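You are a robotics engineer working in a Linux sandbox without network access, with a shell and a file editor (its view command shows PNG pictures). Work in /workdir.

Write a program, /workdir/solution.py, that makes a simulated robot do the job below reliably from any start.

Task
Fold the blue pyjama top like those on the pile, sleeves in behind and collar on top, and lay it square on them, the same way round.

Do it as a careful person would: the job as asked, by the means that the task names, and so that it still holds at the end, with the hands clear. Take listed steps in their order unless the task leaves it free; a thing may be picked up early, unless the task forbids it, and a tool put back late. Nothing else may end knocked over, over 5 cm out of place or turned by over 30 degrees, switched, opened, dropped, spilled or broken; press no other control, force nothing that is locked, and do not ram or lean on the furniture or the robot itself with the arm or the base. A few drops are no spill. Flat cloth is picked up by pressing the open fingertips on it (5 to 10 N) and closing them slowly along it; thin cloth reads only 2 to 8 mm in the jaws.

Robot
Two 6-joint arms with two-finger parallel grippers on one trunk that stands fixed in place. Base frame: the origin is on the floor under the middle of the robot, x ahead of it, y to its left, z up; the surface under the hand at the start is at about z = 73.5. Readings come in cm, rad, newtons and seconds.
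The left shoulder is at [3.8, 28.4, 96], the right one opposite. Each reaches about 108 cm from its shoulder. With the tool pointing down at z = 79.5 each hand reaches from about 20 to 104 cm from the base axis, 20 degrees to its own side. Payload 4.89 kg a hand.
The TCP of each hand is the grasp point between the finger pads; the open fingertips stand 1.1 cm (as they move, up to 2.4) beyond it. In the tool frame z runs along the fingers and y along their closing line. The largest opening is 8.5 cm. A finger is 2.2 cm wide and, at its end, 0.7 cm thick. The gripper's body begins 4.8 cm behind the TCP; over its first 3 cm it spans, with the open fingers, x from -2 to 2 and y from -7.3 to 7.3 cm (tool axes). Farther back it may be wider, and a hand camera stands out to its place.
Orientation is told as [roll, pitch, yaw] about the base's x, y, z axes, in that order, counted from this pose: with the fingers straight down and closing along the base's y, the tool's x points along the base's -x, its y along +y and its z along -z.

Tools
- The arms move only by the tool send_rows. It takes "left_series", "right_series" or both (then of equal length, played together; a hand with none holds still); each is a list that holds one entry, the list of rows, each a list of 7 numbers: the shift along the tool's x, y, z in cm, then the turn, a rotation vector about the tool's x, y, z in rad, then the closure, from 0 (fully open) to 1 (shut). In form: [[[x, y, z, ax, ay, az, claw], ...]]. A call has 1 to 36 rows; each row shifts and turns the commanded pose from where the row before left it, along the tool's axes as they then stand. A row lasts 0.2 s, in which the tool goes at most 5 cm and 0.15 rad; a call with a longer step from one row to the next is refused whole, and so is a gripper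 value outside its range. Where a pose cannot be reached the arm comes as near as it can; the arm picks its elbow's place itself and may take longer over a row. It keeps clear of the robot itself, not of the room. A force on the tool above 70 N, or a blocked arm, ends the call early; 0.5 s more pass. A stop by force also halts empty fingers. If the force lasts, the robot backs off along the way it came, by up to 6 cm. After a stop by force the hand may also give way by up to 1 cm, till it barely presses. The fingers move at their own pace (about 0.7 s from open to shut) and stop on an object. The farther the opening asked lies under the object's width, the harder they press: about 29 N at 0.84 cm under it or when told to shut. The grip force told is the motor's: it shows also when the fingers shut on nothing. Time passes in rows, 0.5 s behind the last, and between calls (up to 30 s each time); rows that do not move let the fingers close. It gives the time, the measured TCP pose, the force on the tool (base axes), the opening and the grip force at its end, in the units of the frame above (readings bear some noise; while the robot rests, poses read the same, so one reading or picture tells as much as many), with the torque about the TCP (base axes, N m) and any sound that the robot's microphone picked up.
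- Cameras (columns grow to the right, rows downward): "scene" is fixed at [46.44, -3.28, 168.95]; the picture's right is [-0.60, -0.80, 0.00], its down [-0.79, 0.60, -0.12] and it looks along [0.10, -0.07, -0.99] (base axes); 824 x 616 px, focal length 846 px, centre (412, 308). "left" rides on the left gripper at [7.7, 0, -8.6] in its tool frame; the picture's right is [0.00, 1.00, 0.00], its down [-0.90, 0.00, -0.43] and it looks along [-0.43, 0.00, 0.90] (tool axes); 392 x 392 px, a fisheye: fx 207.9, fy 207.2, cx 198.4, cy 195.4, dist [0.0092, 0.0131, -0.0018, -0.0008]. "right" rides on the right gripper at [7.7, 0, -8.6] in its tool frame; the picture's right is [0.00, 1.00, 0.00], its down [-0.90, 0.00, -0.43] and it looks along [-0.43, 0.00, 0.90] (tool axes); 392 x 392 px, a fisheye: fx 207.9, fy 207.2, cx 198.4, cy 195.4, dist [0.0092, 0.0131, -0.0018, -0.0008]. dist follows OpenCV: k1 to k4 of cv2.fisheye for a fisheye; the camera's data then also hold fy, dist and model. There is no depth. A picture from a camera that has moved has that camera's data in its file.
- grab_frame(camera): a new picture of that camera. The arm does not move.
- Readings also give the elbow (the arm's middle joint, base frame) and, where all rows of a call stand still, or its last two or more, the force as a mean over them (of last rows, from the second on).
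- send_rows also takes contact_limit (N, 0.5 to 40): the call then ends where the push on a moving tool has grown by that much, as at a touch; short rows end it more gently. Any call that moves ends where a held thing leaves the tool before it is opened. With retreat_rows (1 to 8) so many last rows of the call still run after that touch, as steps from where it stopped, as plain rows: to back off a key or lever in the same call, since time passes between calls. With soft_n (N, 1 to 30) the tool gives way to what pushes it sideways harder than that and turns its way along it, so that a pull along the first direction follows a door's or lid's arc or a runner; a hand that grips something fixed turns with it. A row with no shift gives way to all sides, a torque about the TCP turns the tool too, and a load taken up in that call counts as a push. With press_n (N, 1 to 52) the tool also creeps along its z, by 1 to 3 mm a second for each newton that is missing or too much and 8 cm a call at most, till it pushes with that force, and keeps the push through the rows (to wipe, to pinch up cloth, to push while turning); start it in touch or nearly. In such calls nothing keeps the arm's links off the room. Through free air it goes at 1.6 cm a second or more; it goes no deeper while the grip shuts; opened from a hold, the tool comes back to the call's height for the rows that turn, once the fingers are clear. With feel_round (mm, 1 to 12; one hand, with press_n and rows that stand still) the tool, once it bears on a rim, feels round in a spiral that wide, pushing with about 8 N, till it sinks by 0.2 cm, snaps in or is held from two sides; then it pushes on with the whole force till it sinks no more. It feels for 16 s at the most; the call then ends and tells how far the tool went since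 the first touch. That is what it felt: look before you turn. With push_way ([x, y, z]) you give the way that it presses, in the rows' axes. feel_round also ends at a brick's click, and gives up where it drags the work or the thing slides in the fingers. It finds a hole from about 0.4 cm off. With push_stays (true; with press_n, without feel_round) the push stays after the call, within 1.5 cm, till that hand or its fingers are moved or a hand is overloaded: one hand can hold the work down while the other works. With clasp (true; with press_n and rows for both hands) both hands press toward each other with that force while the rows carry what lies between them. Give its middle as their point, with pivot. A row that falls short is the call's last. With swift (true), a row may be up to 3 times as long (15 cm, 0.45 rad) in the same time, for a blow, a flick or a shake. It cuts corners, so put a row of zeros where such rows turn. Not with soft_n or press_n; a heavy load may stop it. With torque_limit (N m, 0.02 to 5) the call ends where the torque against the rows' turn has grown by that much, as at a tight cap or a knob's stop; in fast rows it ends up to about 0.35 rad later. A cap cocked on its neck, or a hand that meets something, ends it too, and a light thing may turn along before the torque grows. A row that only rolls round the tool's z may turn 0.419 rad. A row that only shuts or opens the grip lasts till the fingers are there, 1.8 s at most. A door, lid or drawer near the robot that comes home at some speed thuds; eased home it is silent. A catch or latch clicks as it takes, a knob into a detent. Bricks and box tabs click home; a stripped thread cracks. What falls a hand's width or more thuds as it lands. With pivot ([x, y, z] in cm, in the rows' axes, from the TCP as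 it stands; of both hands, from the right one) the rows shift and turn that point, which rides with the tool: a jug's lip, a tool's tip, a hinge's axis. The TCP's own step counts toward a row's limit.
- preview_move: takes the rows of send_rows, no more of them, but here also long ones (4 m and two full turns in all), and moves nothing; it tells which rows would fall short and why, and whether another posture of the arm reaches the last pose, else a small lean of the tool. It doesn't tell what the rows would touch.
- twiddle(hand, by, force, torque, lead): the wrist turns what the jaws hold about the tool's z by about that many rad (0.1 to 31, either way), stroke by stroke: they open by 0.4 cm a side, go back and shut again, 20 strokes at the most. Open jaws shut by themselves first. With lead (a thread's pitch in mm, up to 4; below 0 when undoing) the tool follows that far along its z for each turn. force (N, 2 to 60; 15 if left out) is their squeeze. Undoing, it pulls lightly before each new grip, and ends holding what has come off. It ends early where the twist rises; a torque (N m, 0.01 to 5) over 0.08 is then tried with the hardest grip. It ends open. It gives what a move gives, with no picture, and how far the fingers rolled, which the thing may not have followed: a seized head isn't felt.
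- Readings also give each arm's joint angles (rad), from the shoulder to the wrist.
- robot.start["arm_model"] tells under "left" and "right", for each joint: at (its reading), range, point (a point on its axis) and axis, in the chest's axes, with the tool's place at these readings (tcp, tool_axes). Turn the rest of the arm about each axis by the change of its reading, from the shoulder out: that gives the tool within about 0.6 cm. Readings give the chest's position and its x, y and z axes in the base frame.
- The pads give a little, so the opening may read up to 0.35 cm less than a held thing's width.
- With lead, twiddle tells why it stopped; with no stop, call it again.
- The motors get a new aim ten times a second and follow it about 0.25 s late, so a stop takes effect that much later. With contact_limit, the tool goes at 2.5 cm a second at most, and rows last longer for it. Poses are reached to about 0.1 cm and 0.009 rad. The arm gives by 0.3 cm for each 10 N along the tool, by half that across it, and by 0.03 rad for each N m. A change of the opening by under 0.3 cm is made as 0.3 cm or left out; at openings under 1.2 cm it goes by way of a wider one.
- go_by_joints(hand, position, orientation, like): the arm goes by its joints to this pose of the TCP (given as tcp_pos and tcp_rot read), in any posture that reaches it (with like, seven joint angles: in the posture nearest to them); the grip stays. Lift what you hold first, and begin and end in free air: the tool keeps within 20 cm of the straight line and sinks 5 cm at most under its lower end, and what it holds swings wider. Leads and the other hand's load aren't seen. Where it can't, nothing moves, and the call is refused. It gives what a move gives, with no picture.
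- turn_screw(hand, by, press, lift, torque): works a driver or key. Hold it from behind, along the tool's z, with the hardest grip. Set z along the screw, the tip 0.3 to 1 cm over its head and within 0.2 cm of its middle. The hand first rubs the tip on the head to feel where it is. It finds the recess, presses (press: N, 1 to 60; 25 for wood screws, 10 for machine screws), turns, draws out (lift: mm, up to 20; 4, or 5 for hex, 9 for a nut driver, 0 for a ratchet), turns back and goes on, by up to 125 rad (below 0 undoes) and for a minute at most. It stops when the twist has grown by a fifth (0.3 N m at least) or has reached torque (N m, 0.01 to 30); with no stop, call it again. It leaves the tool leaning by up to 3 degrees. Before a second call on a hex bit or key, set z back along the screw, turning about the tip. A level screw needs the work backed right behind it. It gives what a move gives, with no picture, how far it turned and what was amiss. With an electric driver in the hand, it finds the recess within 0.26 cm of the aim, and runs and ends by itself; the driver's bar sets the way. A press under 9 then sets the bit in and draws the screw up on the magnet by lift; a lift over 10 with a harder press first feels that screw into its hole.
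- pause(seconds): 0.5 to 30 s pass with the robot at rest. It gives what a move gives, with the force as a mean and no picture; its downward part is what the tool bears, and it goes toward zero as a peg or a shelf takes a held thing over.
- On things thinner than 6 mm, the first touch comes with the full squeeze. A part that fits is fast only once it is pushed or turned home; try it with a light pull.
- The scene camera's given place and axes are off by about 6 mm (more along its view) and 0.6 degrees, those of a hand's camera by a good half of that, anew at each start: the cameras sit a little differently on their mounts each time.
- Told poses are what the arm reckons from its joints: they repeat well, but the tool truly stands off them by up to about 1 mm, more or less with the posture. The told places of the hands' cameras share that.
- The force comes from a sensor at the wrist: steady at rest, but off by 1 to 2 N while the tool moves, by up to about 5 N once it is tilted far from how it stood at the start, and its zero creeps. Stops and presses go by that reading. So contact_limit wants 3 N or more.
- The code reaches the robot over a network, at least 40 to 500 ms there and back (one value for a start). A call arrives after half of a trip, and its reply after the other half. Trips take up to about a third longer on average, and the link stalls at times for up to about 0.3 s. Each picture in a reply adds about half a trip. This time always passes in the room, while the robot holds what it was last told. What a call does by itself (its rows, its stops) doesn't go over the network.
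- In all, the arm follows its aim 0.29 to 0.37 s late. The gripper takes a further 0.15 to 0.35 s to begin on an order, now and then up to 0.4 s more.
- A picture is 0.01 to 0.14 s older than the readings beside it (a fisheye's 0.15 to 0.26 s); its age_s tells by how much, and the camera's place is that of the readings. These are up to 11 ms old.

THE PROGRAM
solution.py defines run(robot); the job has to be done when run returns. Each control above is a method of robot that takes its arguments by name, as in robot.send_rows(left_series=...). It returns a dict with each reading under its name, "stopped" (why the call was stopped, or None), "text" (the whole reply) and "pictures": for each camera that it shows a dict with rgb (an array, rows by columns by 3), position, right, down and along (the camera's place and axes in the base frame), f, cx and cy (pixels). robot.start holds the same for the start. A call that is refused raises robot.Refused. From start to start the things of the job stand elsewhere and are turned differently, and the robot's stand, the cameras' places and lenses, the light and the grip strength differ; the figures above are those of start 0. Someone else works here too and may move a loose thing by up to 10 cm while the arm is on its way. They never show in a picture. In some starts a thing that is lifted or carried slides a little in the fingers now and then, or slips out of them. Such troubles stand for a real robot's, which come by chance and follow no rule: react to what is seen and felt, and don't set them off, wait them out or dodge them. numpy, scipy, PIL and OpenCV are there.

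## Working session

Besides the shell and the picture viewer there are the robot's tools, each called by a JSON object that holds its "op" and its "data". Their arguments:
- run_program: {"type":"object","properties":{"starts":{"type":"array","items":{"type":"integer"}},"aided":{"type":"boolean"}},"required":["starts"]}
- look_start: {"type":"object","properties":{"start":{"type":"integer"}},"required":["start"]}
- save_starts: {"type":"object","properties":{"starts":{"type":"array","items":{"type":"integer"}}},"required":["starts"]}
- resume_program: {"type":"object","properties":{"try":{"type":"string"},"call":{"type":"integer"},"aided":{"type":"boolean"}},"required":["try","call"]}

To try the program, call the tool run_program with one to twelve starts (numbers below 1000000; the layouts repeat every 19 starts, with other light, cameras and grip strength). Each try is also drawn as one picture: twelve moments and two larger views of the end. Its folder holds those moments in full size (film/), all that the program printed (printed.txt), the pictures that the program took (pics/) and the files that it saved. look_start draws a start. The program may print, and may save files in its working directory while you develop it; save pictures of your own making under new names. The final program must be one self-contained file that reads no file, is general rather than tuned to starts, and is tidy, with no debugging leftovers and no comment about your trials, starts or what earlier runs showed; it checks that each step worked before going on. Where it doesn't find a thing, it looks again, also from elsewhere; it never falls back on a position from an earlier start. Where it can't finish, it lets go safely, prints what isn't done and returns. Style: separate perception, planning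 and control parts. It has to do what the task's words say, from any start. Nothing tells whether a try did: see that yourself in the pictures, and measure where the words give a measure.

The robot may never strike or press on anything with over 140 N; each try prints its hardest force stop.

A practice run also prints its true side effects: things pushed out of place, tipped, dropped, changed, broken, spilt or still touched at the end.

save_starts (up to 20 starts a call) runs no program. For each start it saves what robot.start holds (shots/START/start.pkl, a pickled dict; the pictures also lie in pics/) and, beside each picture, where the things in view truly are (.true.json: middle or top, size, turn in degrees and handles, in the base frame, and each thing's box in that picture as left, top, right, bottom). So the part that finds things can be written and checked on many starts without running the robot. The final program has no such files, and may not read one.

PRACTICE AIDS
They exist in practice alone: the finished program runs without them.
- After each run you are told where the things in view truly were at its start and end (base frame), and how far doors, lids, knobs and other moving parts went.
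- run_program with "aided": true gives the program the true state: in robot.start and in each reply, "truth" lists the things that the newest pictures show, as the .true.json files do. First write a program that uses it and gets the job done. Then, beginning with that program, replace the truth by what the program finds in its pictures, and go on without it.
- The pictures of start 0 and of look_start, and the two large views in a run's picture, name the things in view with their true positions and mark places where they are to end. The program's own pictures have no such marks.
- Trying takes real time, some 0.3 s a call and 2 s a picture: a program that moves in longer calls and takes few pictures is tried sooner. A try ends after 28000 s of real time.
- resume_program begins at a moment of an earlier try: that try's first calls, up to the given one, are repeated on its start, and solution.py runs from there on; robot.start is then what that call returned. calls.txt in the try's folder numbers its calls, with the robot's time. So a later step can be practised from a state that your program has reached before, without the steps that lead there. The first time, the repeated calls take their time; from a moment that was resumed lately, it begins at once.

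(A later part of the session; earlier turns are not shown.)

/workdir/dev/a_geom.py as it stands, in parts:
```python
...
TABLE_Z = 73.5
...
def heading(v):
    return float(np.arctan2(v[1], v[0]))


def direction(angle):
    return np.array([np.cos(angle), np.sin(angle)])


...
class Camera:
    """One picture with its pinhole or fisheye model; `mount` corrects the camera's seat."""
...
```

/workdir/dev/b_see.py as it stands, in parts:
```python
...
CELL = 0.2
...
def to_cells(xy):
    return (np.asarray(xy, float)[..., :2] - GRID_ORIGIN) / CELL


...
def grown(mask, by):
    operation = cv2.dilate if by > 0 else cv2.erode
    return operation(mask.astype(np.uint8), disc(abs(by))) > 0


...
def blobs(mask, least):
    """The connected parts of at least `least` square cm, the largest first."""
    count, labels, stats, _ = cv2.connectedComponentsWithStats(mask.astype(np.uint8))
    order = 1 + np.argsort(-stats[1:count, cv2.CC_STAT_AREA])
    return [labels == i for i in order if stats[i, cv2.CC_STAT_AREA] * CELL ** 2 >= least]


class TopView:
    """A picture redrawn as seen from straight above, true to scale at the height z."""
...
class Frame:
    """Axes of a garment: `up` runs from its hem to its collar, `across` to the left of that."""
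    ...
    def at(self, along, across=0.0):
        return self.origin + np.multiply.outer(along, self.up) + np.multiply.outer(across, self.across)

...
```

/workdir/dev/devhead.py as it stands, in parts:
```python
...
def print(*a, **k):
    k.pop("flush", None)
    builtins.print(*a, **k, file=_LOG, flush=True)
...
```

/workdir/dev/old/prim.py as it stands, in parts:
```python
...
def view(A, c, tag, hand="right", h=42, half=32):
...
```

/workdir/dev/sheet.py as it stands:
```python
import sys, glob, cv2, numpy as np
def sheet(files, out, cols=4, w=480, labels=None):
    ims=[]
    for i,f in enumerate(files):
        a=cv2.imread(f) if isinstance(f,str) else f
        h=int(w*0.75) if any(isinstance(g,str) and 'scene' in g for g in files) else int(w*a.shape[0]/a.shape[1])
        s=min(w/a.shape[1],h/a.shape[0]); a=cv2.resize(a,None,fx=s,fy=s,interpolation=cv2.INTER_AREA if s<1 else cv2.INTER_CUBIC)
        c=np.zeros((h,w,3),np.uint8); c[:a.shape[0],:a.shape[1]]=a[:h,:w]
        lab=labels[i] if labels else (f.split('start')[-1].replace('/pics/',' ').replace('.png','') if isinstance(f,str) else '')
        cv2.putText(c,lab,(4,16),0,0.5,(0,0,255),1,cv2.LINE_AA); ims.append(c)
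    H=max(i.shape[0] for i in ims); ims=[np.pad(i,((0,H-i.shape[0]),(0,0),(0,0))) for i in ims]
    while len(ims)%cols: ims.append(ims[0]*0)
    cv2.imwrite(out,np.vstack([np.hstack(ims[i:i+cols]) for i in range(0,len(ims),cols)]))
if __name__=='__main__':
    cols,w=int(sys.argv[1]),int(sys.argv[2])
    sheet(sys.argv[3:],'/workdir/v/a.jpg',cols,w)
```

{"op": "run_program", "data": {"starts": [10,11,12,13,14,15,16,17,18], "aided": true}}

```text
start 10: the program ran to its end; ended at 22 s after 13 calls; force stops 0; side effects: none; picture: runs/013_start10/film.png
truly, at the start (base frame, cm): blue pyjama top middle [39.3, -14.1, 77.0], its own corners (two of the hem, then the upper outer ends) [[38.5, -18.7, 73.8], [40.4, -15.0, 73.6], [47.6, -11.9, 73.6], [28.9, -13.0, 73.6]], the middle of its top edge [39.5, -8.6, 74.2], 20% lying open; laundry tub middle [73.7, 14.0, 75.7], turned -86.0 degrees; folded pyjama top middle [41.4, -53.8, 76.6], turned -117.0 degrees; grey paperback book middle [73.0, 47.0, 105.5], turned -84.0 degrees; front half of the grey paperback book middle [73.0, 47.0, 106.4], turned to -0.0 degrees (shut 0.0, open 180.0); folded pyjama top middle [41.2, -53.0, 74.5], turned -119.0 degrees
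truly, at the end (base frame, cm): blue pyjama top middle [39.3, -14.1, 77.0], its own corners (two of the hem, then the upper outer ends) [[38.5, -18.7, 73.8], [40.4, -15.0, 73.6], [47.6, -11.9, 73.6], [28.9, -13.0, 73.6]], the middle of its top edge [39.5, -8.6, 74.2], 20% lying open; cover of the grey paperback book middle [73.0, 47.0, 106.9], turned to -0.0 degrees (shut 0.0, open 180.0); front half of the grey paperback book middle [73.0, 47.0, 106.4], turned to -0.0 degrees (shut 0.0, open 180.0); grey paperback book middle [73.0, 47.0, 105.5], turned -84.0 degrees
truly, parts that move: front half of the grey paperback book turns from 0 (shut) to 180 (open) degrees: -0 at the start, -0 to -0 on the way, -0 at the end; cover of the grey paperback book turns from 0 (shut) to 180 (open) degrees: -0 at the start, -0 to -0 on the way, -0 at the end

start 11: the program ran to its end; ended at 25 s after 13 calls; force stops 0; side effects: none; picture: runs/013_start11/film.png
truly, at the start (base frame, cm): blue pyjama top middle [53.5, -12.6, 77.0], its own corners (two of the hem, then the upper outer ends) [[55.3, -16.9, 73.8], [54.8, -12.7, 73.6], [59.3, -6.2, 73.6], [44.1, -17.2, 73.6]], the middle of its top edge [50.8, -7.8, 74.1], 21% lying open; folded pyjama top middle [63.2, -69.3, 76.6], turned -89.0 degrees; folded pyjama top middle [63.1, -68.9, 74.5], turned -91.0 degrees; laundry tub middle [88.7, 9.0, 75.7], turned -86.0 degrees
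truly, at the end (base frame, cm): blue pyjama top middle [53.5, -12.6, 77.0], its own corners (two of the hem, then the upper outer ends) [[55.3, -16.9, 73.8], [54.8, -12.7, 73.6], [59.3, -6.2, 73.6], [44.1, -17.2, 73.6]], the middle of its top edge [50.8, -7.8, 74.1], 21% lying open

start 12: the program ran to its end; ended at 25 s after 13 calls; force stops 0; side effects: none; picture: runs/013_start12/film.png
truly, at the start (base frame, cm): blue pyjama top middle [62.2, -2.1, 77.0], its own corners (two of the hem, then the upper outer ends) [[64.1, -6.3, 73.8], [63.5, -2.2, 73.6], [67.6, 4.5, 73.6], [53.0, -7.2, 73.6]], the middle of its top edge [59.1, 2.5, 74.2], 20% lying open; folded pyjama top middle [56.6, -54.4, 76.6], turned -74.0 degrees; folded pyjama top middle [56.4, -53.6, 74.5], turned -77.0 degrees; laundry tub middle [93.7, 14.0, 75.7], turned -86.0 degrees
truly, at the end (base frame, cm): blue pyjama top middle [62.2, -2.1, 77.0], its own corners (two of the hem, then the upper outer ends) [[64.1, -6.3, 73.8], [63.5, -2.2, 73.6], [67.6, 4.5, 73.6], [53.0, -7.2, 73.6]], the middle of its top edge [59.1, 2.5, 74.2], 20% lying open

start 13: the program ran to its end; ended at 21 s after 13 calls; force stops 0; side effects: none; picture: runs/013_start13/film.png
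truly, at the start (base frame, cm): blue pyjama top middle [51.6, -5.0, 77.0], its own corners (two of the hem, then the upper outer ends) [[53.4, -9.2, 73.8], [52.8, -5.1, 73.6], [57.2, 1.5, 73.6], [42.2, -9.7, 73.6]], the middle of its top edge [48.7, -0.3, 74.2], 20% lying open; cover of the grey paperback book middle [83.0, 47.0, 106.9], turned to -0.0 degrees (shut 0.0, open 180.0); front half of the grey paperback book middle [83.0, 47.0, 106.4], turned to -0.0 degrees (shut 0.0, open 180.0); grey paperback book middle [83.0, 47.0, 105.5], turned -84.0 degrees
truly, at the end (base frame, cm): blue pyjama top middle [51.6, -5.0, 77.0], its own corners (two of the hem, then the upper outer ends) [[53.4, -9.2, 73.8], [52.8, -5.1, 73.6], [57.2, 1.5, 73.6], [42.2, -9.7, 73.6]], the middle of its top edge [48.7, -0.3, 74.2], 20% lying open
truly, parts that move: cover of the grey paperback book turns from 0 (shut) to 180 (open) degrees: -0 at the start, -0 to -0 on the way, -0 at the end; front half of the grey paperback book turns from 0 (shut) to 180 (open) degrees: -0 at the start, -0 to -0 on the way, -0 at the end

start 14: the program ran to its end; ended at 18 s after 13 calls; force stops 0; side effects: none; picture: runs/013_start14/film.png
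truly, at the start (base frame, cm): blue pyjama top middle [39.5, -2.9, 77.0], its own corners (two of the hem, then the upper outer ends) [[41.8, -6.9, 73.8], [40.8, -2.8, 73.6], [44.2, 4.3, 73.6], [30.9, -8.8, 73.6]], the middle of its top edge [36.0, 1.4, 74.2], 20% lying open; folded pyjama top middle [41.6, -55.1, 76.6], turned -69.0 degrees; laundry tub middle [73.7, 14.0, 75.7], turned -86.0 degrees; folded pyjama top middle [41.3, -54.7, 74.5], turned -72.0 degrees; grey paperback book middle [73.0, 47.0, 105.5], turned -84.0 degrees; front half of the grey paperback book middle [73.0, 47.0, 106.4], turned to -0.0 degrees (shut 0.0, open 180.0); cover of the grey paperback book middle [73.0, 47.0, 106.9], turned to -0.0 degrees (shut 0.0, open 180.0)
truly, at the end (base frame, cm): blue pyjama top middle [39.5, -2.9, 77.0], its own corners (two of the hem, then the upper outer ends) [[41.8, -6.9, 73.8], [40.8, -2.8, 73.6], [44.2, 4.3, 73.6], [30.9, -8.8, 73.6]], the middle of its top edge [36.0, 1.4, 74.2], 20% lying open; cover of the grey paperback book middle [73.0, 47.0, 106.9], turned to -0.0 degrees (shut 0.0, open 180.0); front half of the grey paperback book middle [73.0, 47.0, 106.4], turned to -0.0 degrees (shut 0.0, open 180.0); grey paperback book middle [73.0, 47.0, 105.5], turned -84.0 degrees
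truly, parts that move: front half of the grey paperback book turns from 0 (shut) to 180 (open) degrees: -0 at the start, -0 to -0 on the way, -0 at the end; cover of the grey paperback book turns from 0 (shut) to 180 (open) degrees: -0 at the start, -0 to -0 on the way, -0 at the end

start 15: the program crashed; ended at 6 s after 5 calls; force stops 0; side effects: none; picture: runs/013_start15/film.png
truly, at the start (base frame, cm): blue pyjama top middle [64.7, -24.5, 77.0], its own corners (two of the hem, then the upper outer ends) [[66.6, -28.7, 73.8], [66.0, -24.6, 73.6], [70.0, -17.9, 73.6], [55.5, -29.7, 73.6]], the middle of its top edge [61.6, -19.9, 74.1], 20% lying open; folded pyjama top middle [65.5, -72.1, 76.6], turned -105.0 degrees; folded pyjama top middle [65.3, -71.9, 74.5], turned -107.0 degrees; grey paperback book middle [93.0, 27.0, 105.5], turned -84.0 degrees; front half of the grey paperback book middle [93.0, 27.0, 106.4], turned to -0.0 degrees (shut 0.0, open 180.0); cover of the grey paperback book middle [93.0, 27.0, 106.9], turned to -0.0 degrees (shut 0.0, open 180.0)
truly, at the end (base frame, cm): blue pyjama top middle [64.7, -24.5, 77.0], its own corners (two of the hem, then the upper outer ends) [[66.6, -28.7, 73.8], [66.0, -24.6, 73.6], [70.0, -17.9, 73.6], [55.5, -29.7, 73.6]], the middle of its top edge [61.6, -19.9, 74.1], 20% lying open; folded pyjama top middle [65.5, -72.1, 76.6], turned -105.0 degrees; folded pyjama top middle [65.3, -71.9, 74.5], turned -107.0 degrees
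truly, parts that move: front half of the grey paperback book turns from 0 (shut) to 180 (open) degrees: -0 at the start, -0 to -0 on the way, -0 at the end; cover of the grey paperback book turns from 0 (shut) to 180 (open) degrees: -0 at the start, -0 to -0 on the way, -0 at the end
Traceback (most recent call last):
  File "solution.py", line 604, in run
    A.travel(dict(left=pose(heap + (5, 0), 112, gap=JAW), right=pose(pile + (3, 0), 106, gap=JAW)), settle=2)
    ~~~~~~~~^^^^^^^^^^^^^^^^^^^^^^^^^^^^^^^^^^^^^^^^^^^^^^^^^^^^^^^^^^^^^^^^^^^^^^^^^^^^^^^^^^^^^^^^^^^^^^^^^
  File "solution.py", line 528, in travel
    raise Trouble("an arm did not get to its place")
<run_path>.Trouble: an arm did not get to its place

start 16: the program ran to its end; ended at 19 s after 13 calls; force stops 0; side effects: none; picture: runs/013_start16/film.png
truly, at the start (base frame, cm): blue pyjama top middle [54.1, -12.5, 77.0], its own corners (two of the hem, then the upper outer ends) [[53.1, -17.0, 73.8], [55.1, -13.3, 73.6], [62.4, -10.5, 73.6], [43.8, -10.9, 73.6]], the middle of its top edge [54.5, -6.9, 74.1], 21% lying open; folded pyjama top middle [53.2, -64.1, 76.6], turned -104.0 degrees; folded pyjama top middle [53.0, -63.9, 74.5], turned -106.0 degrees; laundry tub middle [83.7, 4.0, 75.7], turned -86.0 degrees; grey paperback book middle [83.0, 37.0, 105.5], turned -84.0 degrees; front half of the grey paperback book middle [83.0, 37.0, 106.4], turned to -0.0 degrees (shut 0.0, open 180.0); cover of the grey paperback book middle [83.0, 37.0, 106.9], turned to -0.0 degrees (shut 0.0, open 180.0)
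truly, at the end (base frame, cm): blue pyjama top middle [54.1, -12.5, 77.0], its own corners (two of the hem, then the upper outer ends) [[53.1, -17.0, 73.8], [55.1, -13.3, 73.6], [62.4, -10.5, 73.6], [43.8, -10.9, 73.6]], the middle of its top edge [54.5, -6.9, 74.1], 21% lying open
truly, parts that move: front half of the grey paperback book turns from 0 (shut) to 180 (open) degrees: -0 at the start, -0 to -0 on the way, -0 at the end; cover of the grey paperback book turns from 0 (shut) to 180 (open) degrees: -0 at the start, -0 to -0 on the way, -0 at the end

start 17: the program crashed; ended at 6 s after 5 calls; force stops 0; side effects: none; picture: runs/013_start17/film.png
truly, at the start (base frame, cm): blue pyjama top middle [65.8, -14.7, 77.0], its own corners (two of the hem, then the upper outer ends) [[67.3, -19.1, 73.8], [67.1, -14.9, 73.6], [72.0, -8.7, 73.6], [56.1, -18.6, 73.6]], the middle of its top edge [63.4, -9.7, 74.1], 20% lying open; folded pyjama top middle [55.1, -51.1, 76.6], turned -92.0 degrees; folded pyjama top middle [54.9, -51.0, 74.5], turned -95.0 degrees
truly, at the end (base frame, cm): blue pyjama top middle [65.8, -14.7, 77.0], its own corners (two of the hem, then the upper outer ends) [[67.3, -19.1, 73.8], [67.1, -14.9, 73.6], [72.0, -8.7, 73.6], [56.1, -18.6, 73.6]], the middle of its top edge [63.4, -9.7, 74.1], 20% lying open; folded pyjama top middle [55.1, -51.1, 76.6], turned -92.0 degrees; folded pyjama top middle [54.9, -51.0, 74.5], turned -95.0 degrees
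Traceback (most recent call last):
  File "solution.py", line 604, in run
    A.travel(dict(left=pose(heap + (5, 0), 112, gap=JAW), right=pose(pile + (3, 0), 106, gap=JAW)), settle=2)
    ~~~~~~~~^^^^^^^^^^^^^^^^^^^^^^^^^^^^^^^^^^^^^^^^^^^^^^^^^^^^^^^^^^^^^^^^^^^^^^^^^^^^^^^^^^^^^^^^^^^^^^^^^
  File "solution.py", line 528, in travel
    raise Trouble("an arm did not get to its place")
<run_path>.Trouble: an arm did not get to its place

start 18: the program crashed; ended at 6 s after 5 calls; force stops 0; side effects: none; picture: runs/013_start18/film.png
truly, at the start (base frame, cm): blue pyjama top middle [60.8, -43.0, 77.0], its own corners (two of the hem, then the upper outer ends) [[60.8, -47.6, 73.8], [62.0, -43.6, 73.6], [68.5, -39.3, 73.6], [50.4, -43.7, 73.6]], the middle of its top edge [60.0, -37.5, 74.1], 21% lying open; front half of the grey paperback book middle [93.0, 17.0, 106.4], turned to -0.0 degrees (shut 0.0, open 180.0); grey paperback book middle [93.0, 17.0, 105.5], turned -84.0 degrees; cover of the grey paperback book middle [93.0, 17.0, 106.9], turned to -0.0 degrees (shut 0.0, open 180.0)
truly, at the end (base frame, cm): blue pyjama top middle [60.8, -43.0, 77.0], its own corners (two of the hem, then the upper outer ends) [[60.8, -47.6, 73.8], [62.0, -43.6, 73.6], [68.5, -39.3, 73.6], [50.4, -43.7, 73.6]], the middle of its top edge [60.0, -37.5, 74.1], 21% lying open; folded pyjama top middle [70.1, -94.0, 76.6], turned -82.0 degrees; folded pyjama top middle [70.1, -93.2, 74.5], turned -85.0 degrees
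truly, parts that move: front half of the grey paperback book turns from 0 (shut) to 180 (open) degrees: -0 at the start, -0 to -0 on the way, -0 at the end; cover of the grey paperback book turns from 0 (shut) to 180 (open) degrees: -0 at the start, -0 to -0 on the way, -0 at the end
Traceback (most recent call last):
  File "solution.py", line 604, in run
    A.travel(dict(left=pose(heap + (5, 0), 112, gap=JAW), right=pose(pile + (3, 0), 106, gap=JAW)), settle=2)
    ~~~~~~~~^^^^^^^^^^^^^^^^^^^^^^^^^^^^^^^^^^^^^^^^^^^^^^^^^^^^^^^^^^^^^^^^^^^^^^^^^^^^^^^^^^^^^^^^^^^^^^^^^
  File "solution.py", line 528, in travel
    raise Trouble("an arm did not get to its place")
<run_path>.Trouble: an arm did not get to its place
```

```bash
cd /workdir/dev; ls /workdir/runs/012_start7/pics /workdir/runs/012_start0/pics; grep SHORT /workdir/runs/01[23]*/log.txt | cut -c1-330; python3 - <<'E'
import cv2,glob,numpy as np
from sheet import sheet
ims=[];labs=[]
for s in (0,4,7,10,14,17,18,9):
    d=glob.glob(f'/workdir/runs/01[23]_start{s}')[0]
    fs=sorted(glob.glob(d+'/pics/*.png'))
    for f in [f for f in fs if not f.split('/')[-1].startswith('000')][:2]:
        ims.append(cv2.imread(f));labs.append(f'{s} {f.split("/")[-1]}')
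sheet(ims,'/workdir/v/a.jpg',4,392,labs)
E
```

```text
/workdir/runs/012_start0/pics:
000_left.json
000_left.png
000_right.json
000_right.png
000_scene.json
000_scene.png
002_left.json
002_left.png
003_right.json
003_right.png
004_scene.json
004_scene.png
006_left.json
006_left.png
007_right.json
007_right.png
010_right.json
010_right.png
013_right.json
013_right.png
015_right.json
015_right.png

/workdir/runs/012_start7/pics:
000_left.json
000_left.png
000_right.json
000_right.png
000_scene.json
000_scene.png
002_left.json
002_left.png
003_right.json
003_right.png
004_scene.json
004_scene.png
/workdir/runs/012_start7/log.txt:  mv t=5.6 w=12 n=14  | l [ 61.22 -27.98 111.9    0.    -0.12   0.2 ] g8.53 F[-0.6, 0.8, 0.5] | r [ 56.22 -78.1  106.    -0.     0.    -0.  ] g8.53 F[0.9, -0.1, -0.4] SHORT ['left hand out of reach, approached as far as the arm can: row 11 (row 11: joint 3 at its end (1 is at the shoulder); short
/workdir/runs/013_start15/log.txt:  mv t=5.5 w=10 n=14  | l [ 70.21 -25.38 111.89   0.    -0.19   0.33] g8.53 F[0.1, 0.8, -0.7] | r [ 67.84 -71.77 105.93   0.     0.     0.  ] g8.53 F[-0.2, 0.2, -0.5] SHORT ['left hand out of reach, approached as far as the arm can: row 10 (row 10: joint 3 at its end (1 is at the shoulder); shor
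/workdir/runs/013_start17/log.txt:  mv t=5.7 w=11 n=11  | l [ 70.98 -14.88 111.91   0.    -0.1    0.1 ] g8.51 F[-0.5, 0.5, 0.4] | r [ 57.5  -51.2  106.04  -0.    -0.     0.  ] g8.51 F[-0.8, 0.4, -0.3] SHORT ['left hand out of reach, approached as far as the arm can: row 9 (row 9: joint 3 at its end (1 is at the shoulder); short 
/workdir/runs/013_start18/log.txt:  mv t=6.0 w=12 n=20  | l [ 64.09 -39.01 113.16   0.    -0.33   0.57] g8.52 F[0.0, -1.9, 0.7] | r [ 69.49 -90.36 107.25  -0.     0.01   0.22] g8.52 F[0.3, 1.1, -0.4] SHORT ['left hand out of reach, approached as far as the arm can: row 11 (row 11: joint 3 at its end (1 is at the shoulder); short
```

View /workdir/v/a.jpg

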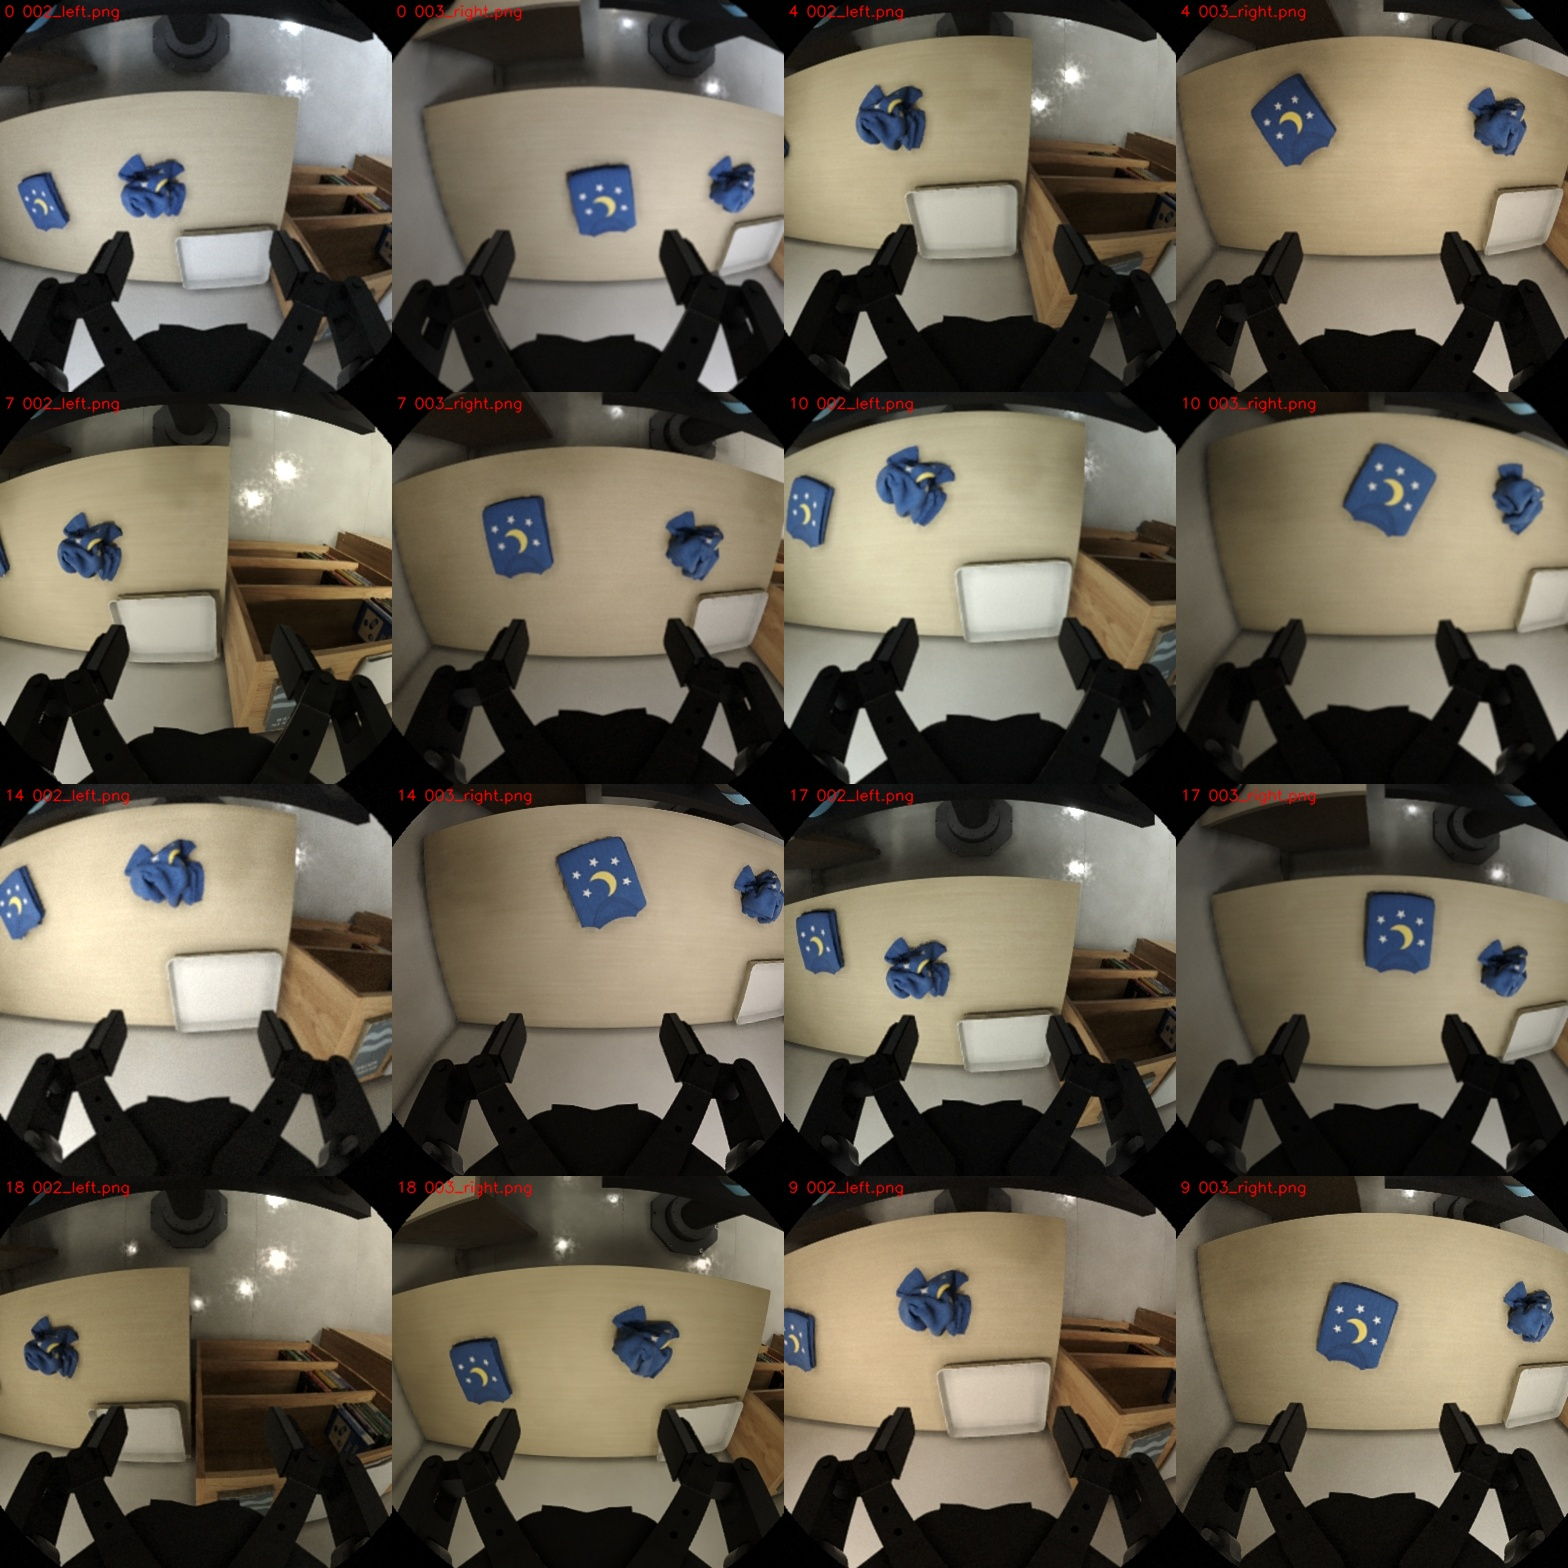

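```bash
cd /workdir/dev; cat > ld.py <<'E'
import json,glob,cv2,numpy as np
def load(f):
    d=json.load(open(f[:-4]+'.json')); d['rgb']=cv2.imread(f)[...,::-1].copy(); return d
def survey(s):
    d=glob.glob(f'/workdir/runs/01[23]_start{s}')[0]
    fs=[f for f in sorted(glob.glob(d+'/pics/*.png')) if not f.split('/')[-1].startswith('000')]
    return dict(zip(['L','R','S','H','P0','P1','P2','H2'],map(load,fs)))
E
cat /workdir/runs/012_start0/pics/002_left.json | head -c 600; echo; cat > p1.py <<'E'
exec(open('a_geom.py').read()); exec(open('b_see.py').read())
from ld import *
from sheet import sheet
def bare(view):
    img=np.log(view.image.astype(np.float32)+8)
    sm=cv2.GaussianBlur(img,(0,0),2.0)
    gy,gx=np.gradient(sm,CELL,axis=(0,1))
    g=np.sqrt((gx**2+gy**2).sum(-1))
    ch=sm-sm.mean(-1,keepdims=True)
    smooth=grown(grown(view.seen&(g<0.07),-1.0),1.0)
    near=grown(view.cloth,5)
    parts=[b for b in blobs(smooth,300) if (b&near).any()]
    m=max(parts,key=lambda b:(b&near).sum())
    ref=np.median(ch[m],0)
    return m,g,np.linalg.norm(ch-ref,axis=-1)
ims=[];labs=[]
for s in (0,4,7,10,14,17,18,9):
    sv=survey(s)
    for k in 'LR':
        v=TopView(Camera(sv[k]),TABLE_Z); m,g,c=bare(v)
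        im=v.image.copy(); im[~v.seen]//=3
        im[m]=(im[m]*0.6+np.array([0,100,0])).astype(np.uint8)
        im[m&(c>0.08)]=(255,0,0)
        ims.append(im[::-1,::-1,::-1]);labs.append(f'{s}{k}')
sheet(ims,'/workdir/v/a.jpg',4,400,labs)
E
python3 p1.py
```

```text
{"position": [42.32, 5.07, 130.63], "right": [0.0008, 1.0, -0.0005], "down": [0.9041, -0.0005, 0.4273], "along": [0.4273, -0.0009, -0.9041], "f": 207.9, "cx": 198.4, "cy": 195.4, "fy": 207.2, "dist": [0.0092, 0.0131, -0.0018, -0.0008], "model": "fisheye", "age_s": 0.183}
```

View /workdir/v/a.jpg

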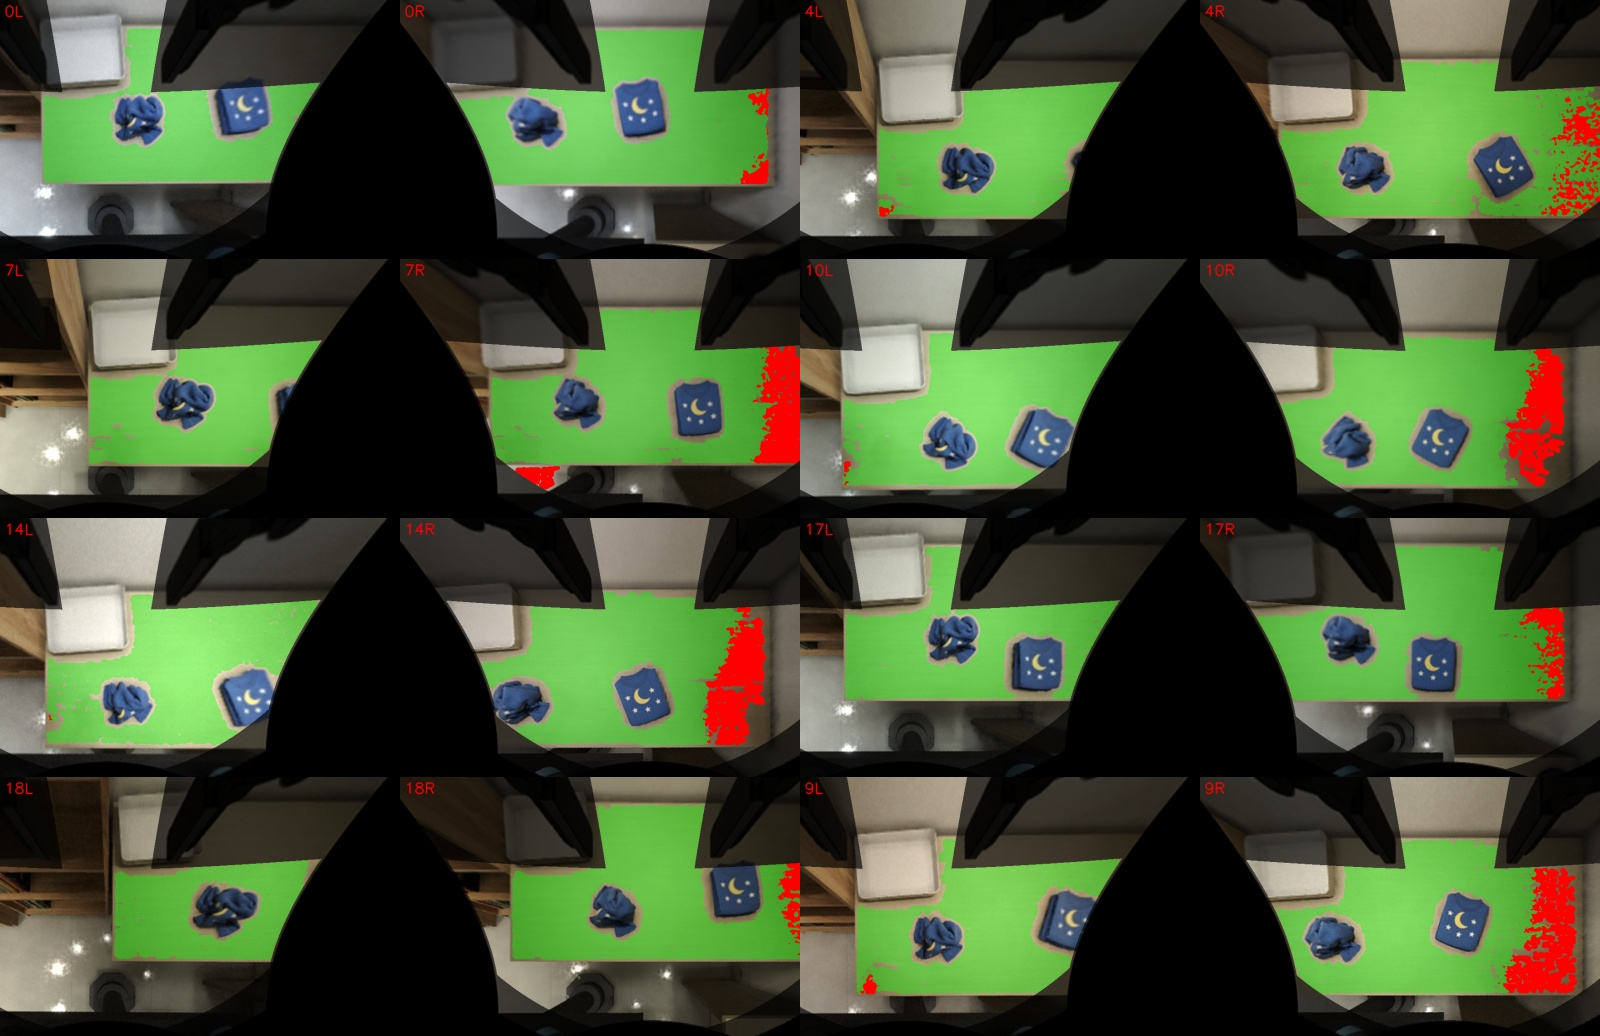

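```bash
cd /workdir/dev; cat > p1.py <<'E'
exec(open('a_geom.py').read()); exec(open('b_see.py').read())
from ld import *
from sheet import sheet
import sys
def bare(view):
    sm=cv2.GaussianBlur(view.image.astype(np.float32),(0,0),3.0)+1
    lg=np.log(sm); ch=lg-lg.mean(-1,keepdims=True)
    near=grown(view.cloth,9)&~grown(view.cloth,3)&view.seen
    ref=np.median(ch[near],0)
    c=np.linalg.norm(ch-ref,axis=-1)
    m=view.seen&(c<0.075)&(sm.mean(-1)>0.3*np.median(sm[near]))
    return grown(grown(m,-1.0),1.0),c
ims=[];labs=[]
for s in map(int,sys.argv[1:]):
    sv=survey(s)
    for k in 'LR':
        v=TopView(Camera(sv[k]),TABLE_Z); m,c=bare(v)
        im=v.image.copy(); im[~v.seen]//=3
        im[m]=(im[m]*0.6+np.array([0,100,0])).astype(np.uint8)
        ims.append(im[::-1,::-1,::-1]);labs.append(f'{s}{k}')
sheet(ims,'/workdir/v/a.jpg',6,280,labs)
E
python3 p1.py 0 1 2 3 4 5 6 7 8 9 10 11 12 13 14 15 16 17 18
```

```text
(no output)
```

View /workdir/v/a.jpg

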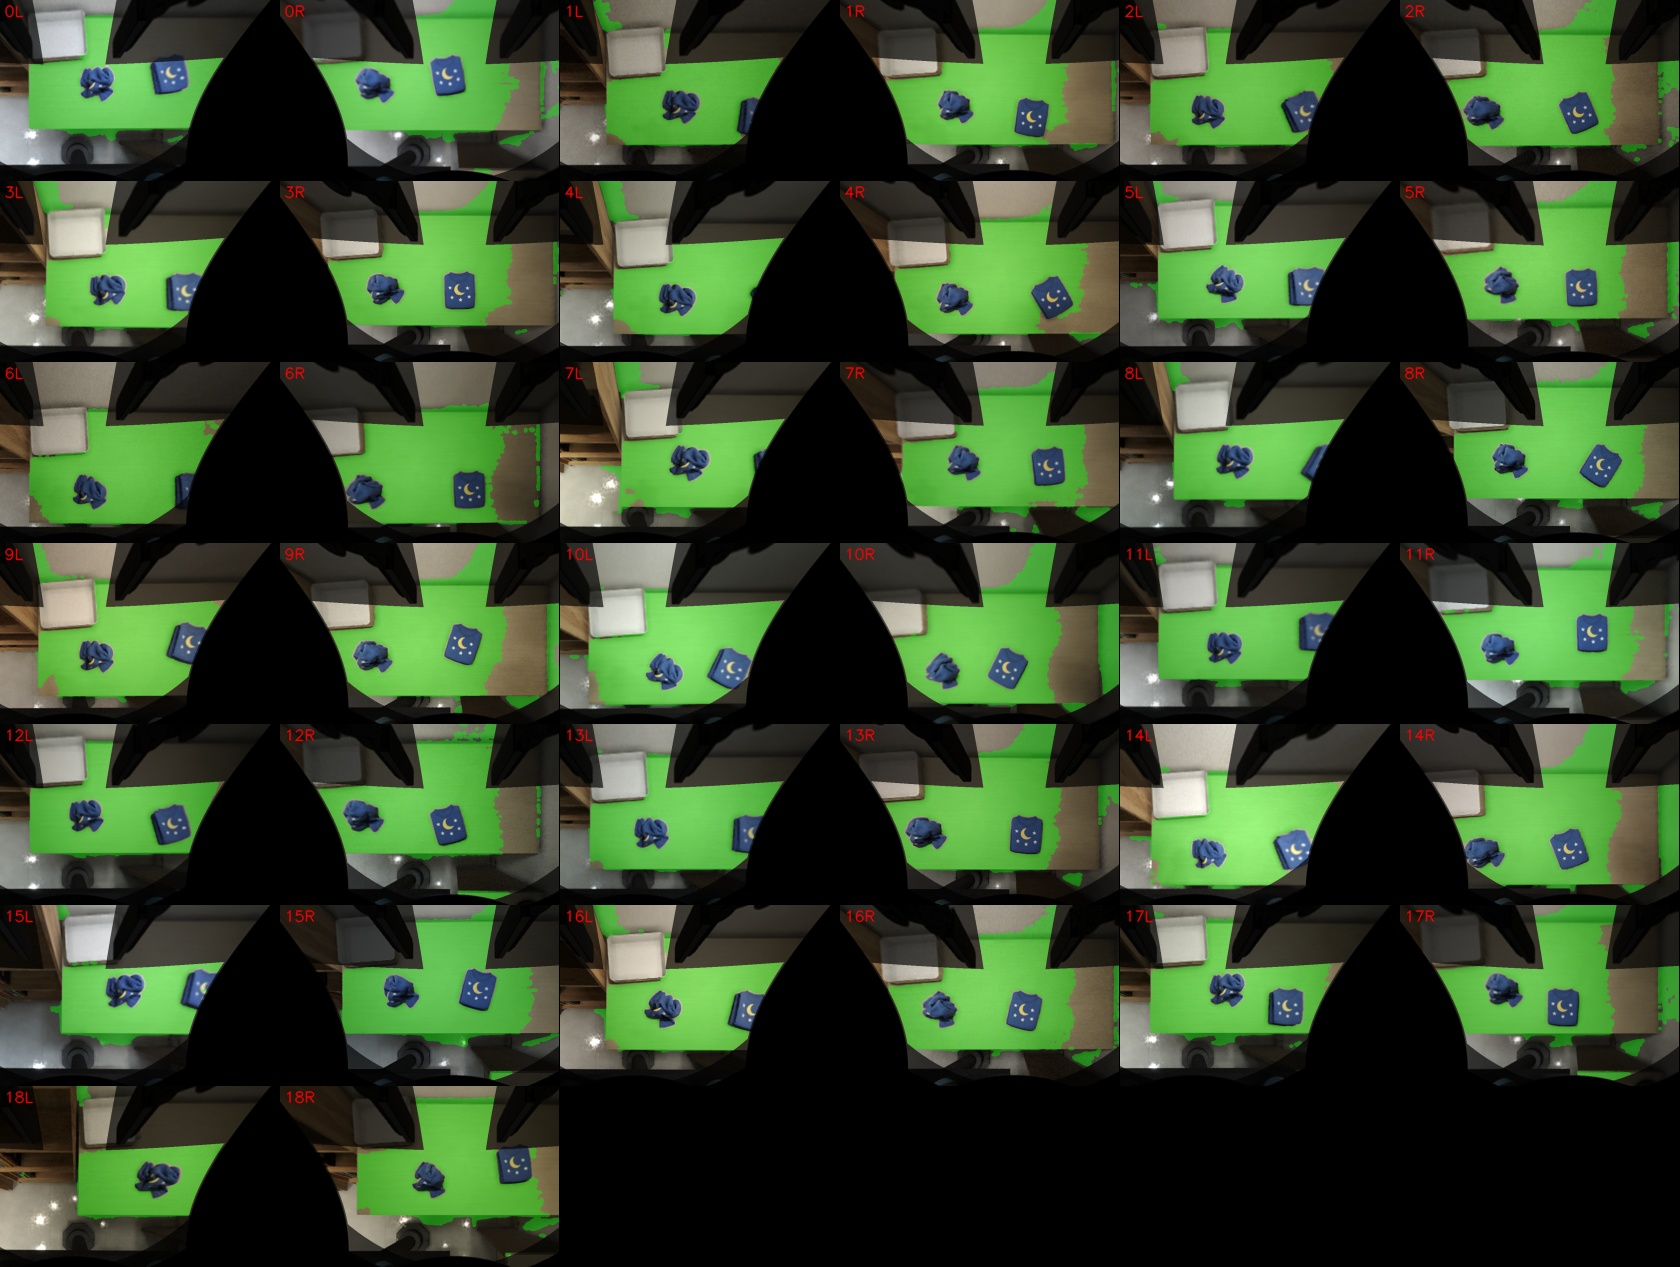

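```bash
cd /workdir/dev; cat > p2.py <<'E'
exec(open('a_geom.py').read()); exec(open('b_see.py').read())
from ld import *
from sheet import sheet
import sys,pickle
def crop(view,centre,marks=(),half=16,k=3):
    c = np.round(to_cells(centre)).astype(int); n = int(half / CELL)
    im = np.pad(view.image, ((n, n), (n, n), (0, 0)))[c[0]:c[0] + 2 * n, c[1]:c[1] + 2 * n]
    im = cv2.resize(im[::-1, ::-1, ::-1], None, fx=k, fy=k, interpolation=cv2.INTER_CUBIC)
    im=np.clip((im/255.0)**0.7*275,0,255).astype(np.uint8)
    for m,col in marks:
        m = np.atleast_2d(m)
        q = np.round((2 * n - 1 - (to_cells(m) - c + n))[:, ::-1] * k+k//2).astype(np.int32)
        if len(q) == 1: cv2.circle(im, tuple(map(int, q[0])), 4, col, 1)
        else: cv2.polylines(im, [q], len(q) > 2, col, 1)
    return im
if __name__=='__main__':
  ims=[];labs=[]
  for s in (0,3,5,10,14):
    sv=survey(s); t=json.load(open(f'/workdir/shots/{s}/pics/000_scene.true.json'))['things']; t=[x for x in t if x['name']=='blue pyjama top'][0]
    cl, cr = np.array(t["own_corners"][2][:2]), np.array(t["own_corners"][3][:2])
    F = Frame(cl, direction(heading(cl - cr) - 0.64))
    pl, pr = F.at(-1.6, 0.9), cr + 2.0 * F.up - 1.0 * F.across
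    for k in ('H','H2'):
        v=TopView(Camera(sv[k]))
        ims.append(crop(v,t['centre'][:2],[(cl,(0,255,0)),(cr,(0,255,0)),(pl,(0,0,255)),(pr,(0,0,255)),(np.array([pl-1.8*F.up,pl+1.8*F.up]),(0,0,255)),(pr+np.outer([-1.8,1.8],direction(heading(F.up) + 1.0 + np.pi / 2)),(0,0,255))]));labs.append(f'{s}{k}')
    d=pickle.load(open(glob.glob(f'/workdir/runs/01[23]_start{s}')[0]+'/survey.pkl','rb'))
    p=max([x for x in d['P0']['truth'] if 'folded' in x['name']],key=lambda x:x['centre'][2])
    if s==0: print(p)
    P=Frame(p['centre'],direction(np.radians(p['yaw']+90)))
    v=TopView(Camera(sv['P0']),77.5)
    ims.append(crop(v,P.origin,[(P.at(np.array([-1, -1, 1, 1]) * 11.45, np.array([-1, 1, 1, -1]) * 9.45),(0,255,0))]));labs.append(f'{s}P0')
  sheet(ims,'/workdir/v/a.jpg',3,420,labs)
E
python3 p2.py
```

```text
{'name': 'folded pyjama top', 'centre': [72.1, -53.6, 76.6], 'size': [18.9, 22.9, 2.1], 'yaw': -80.0, 'tilt': 0, 'foot_top_z': [75.6, 77.7]}
```

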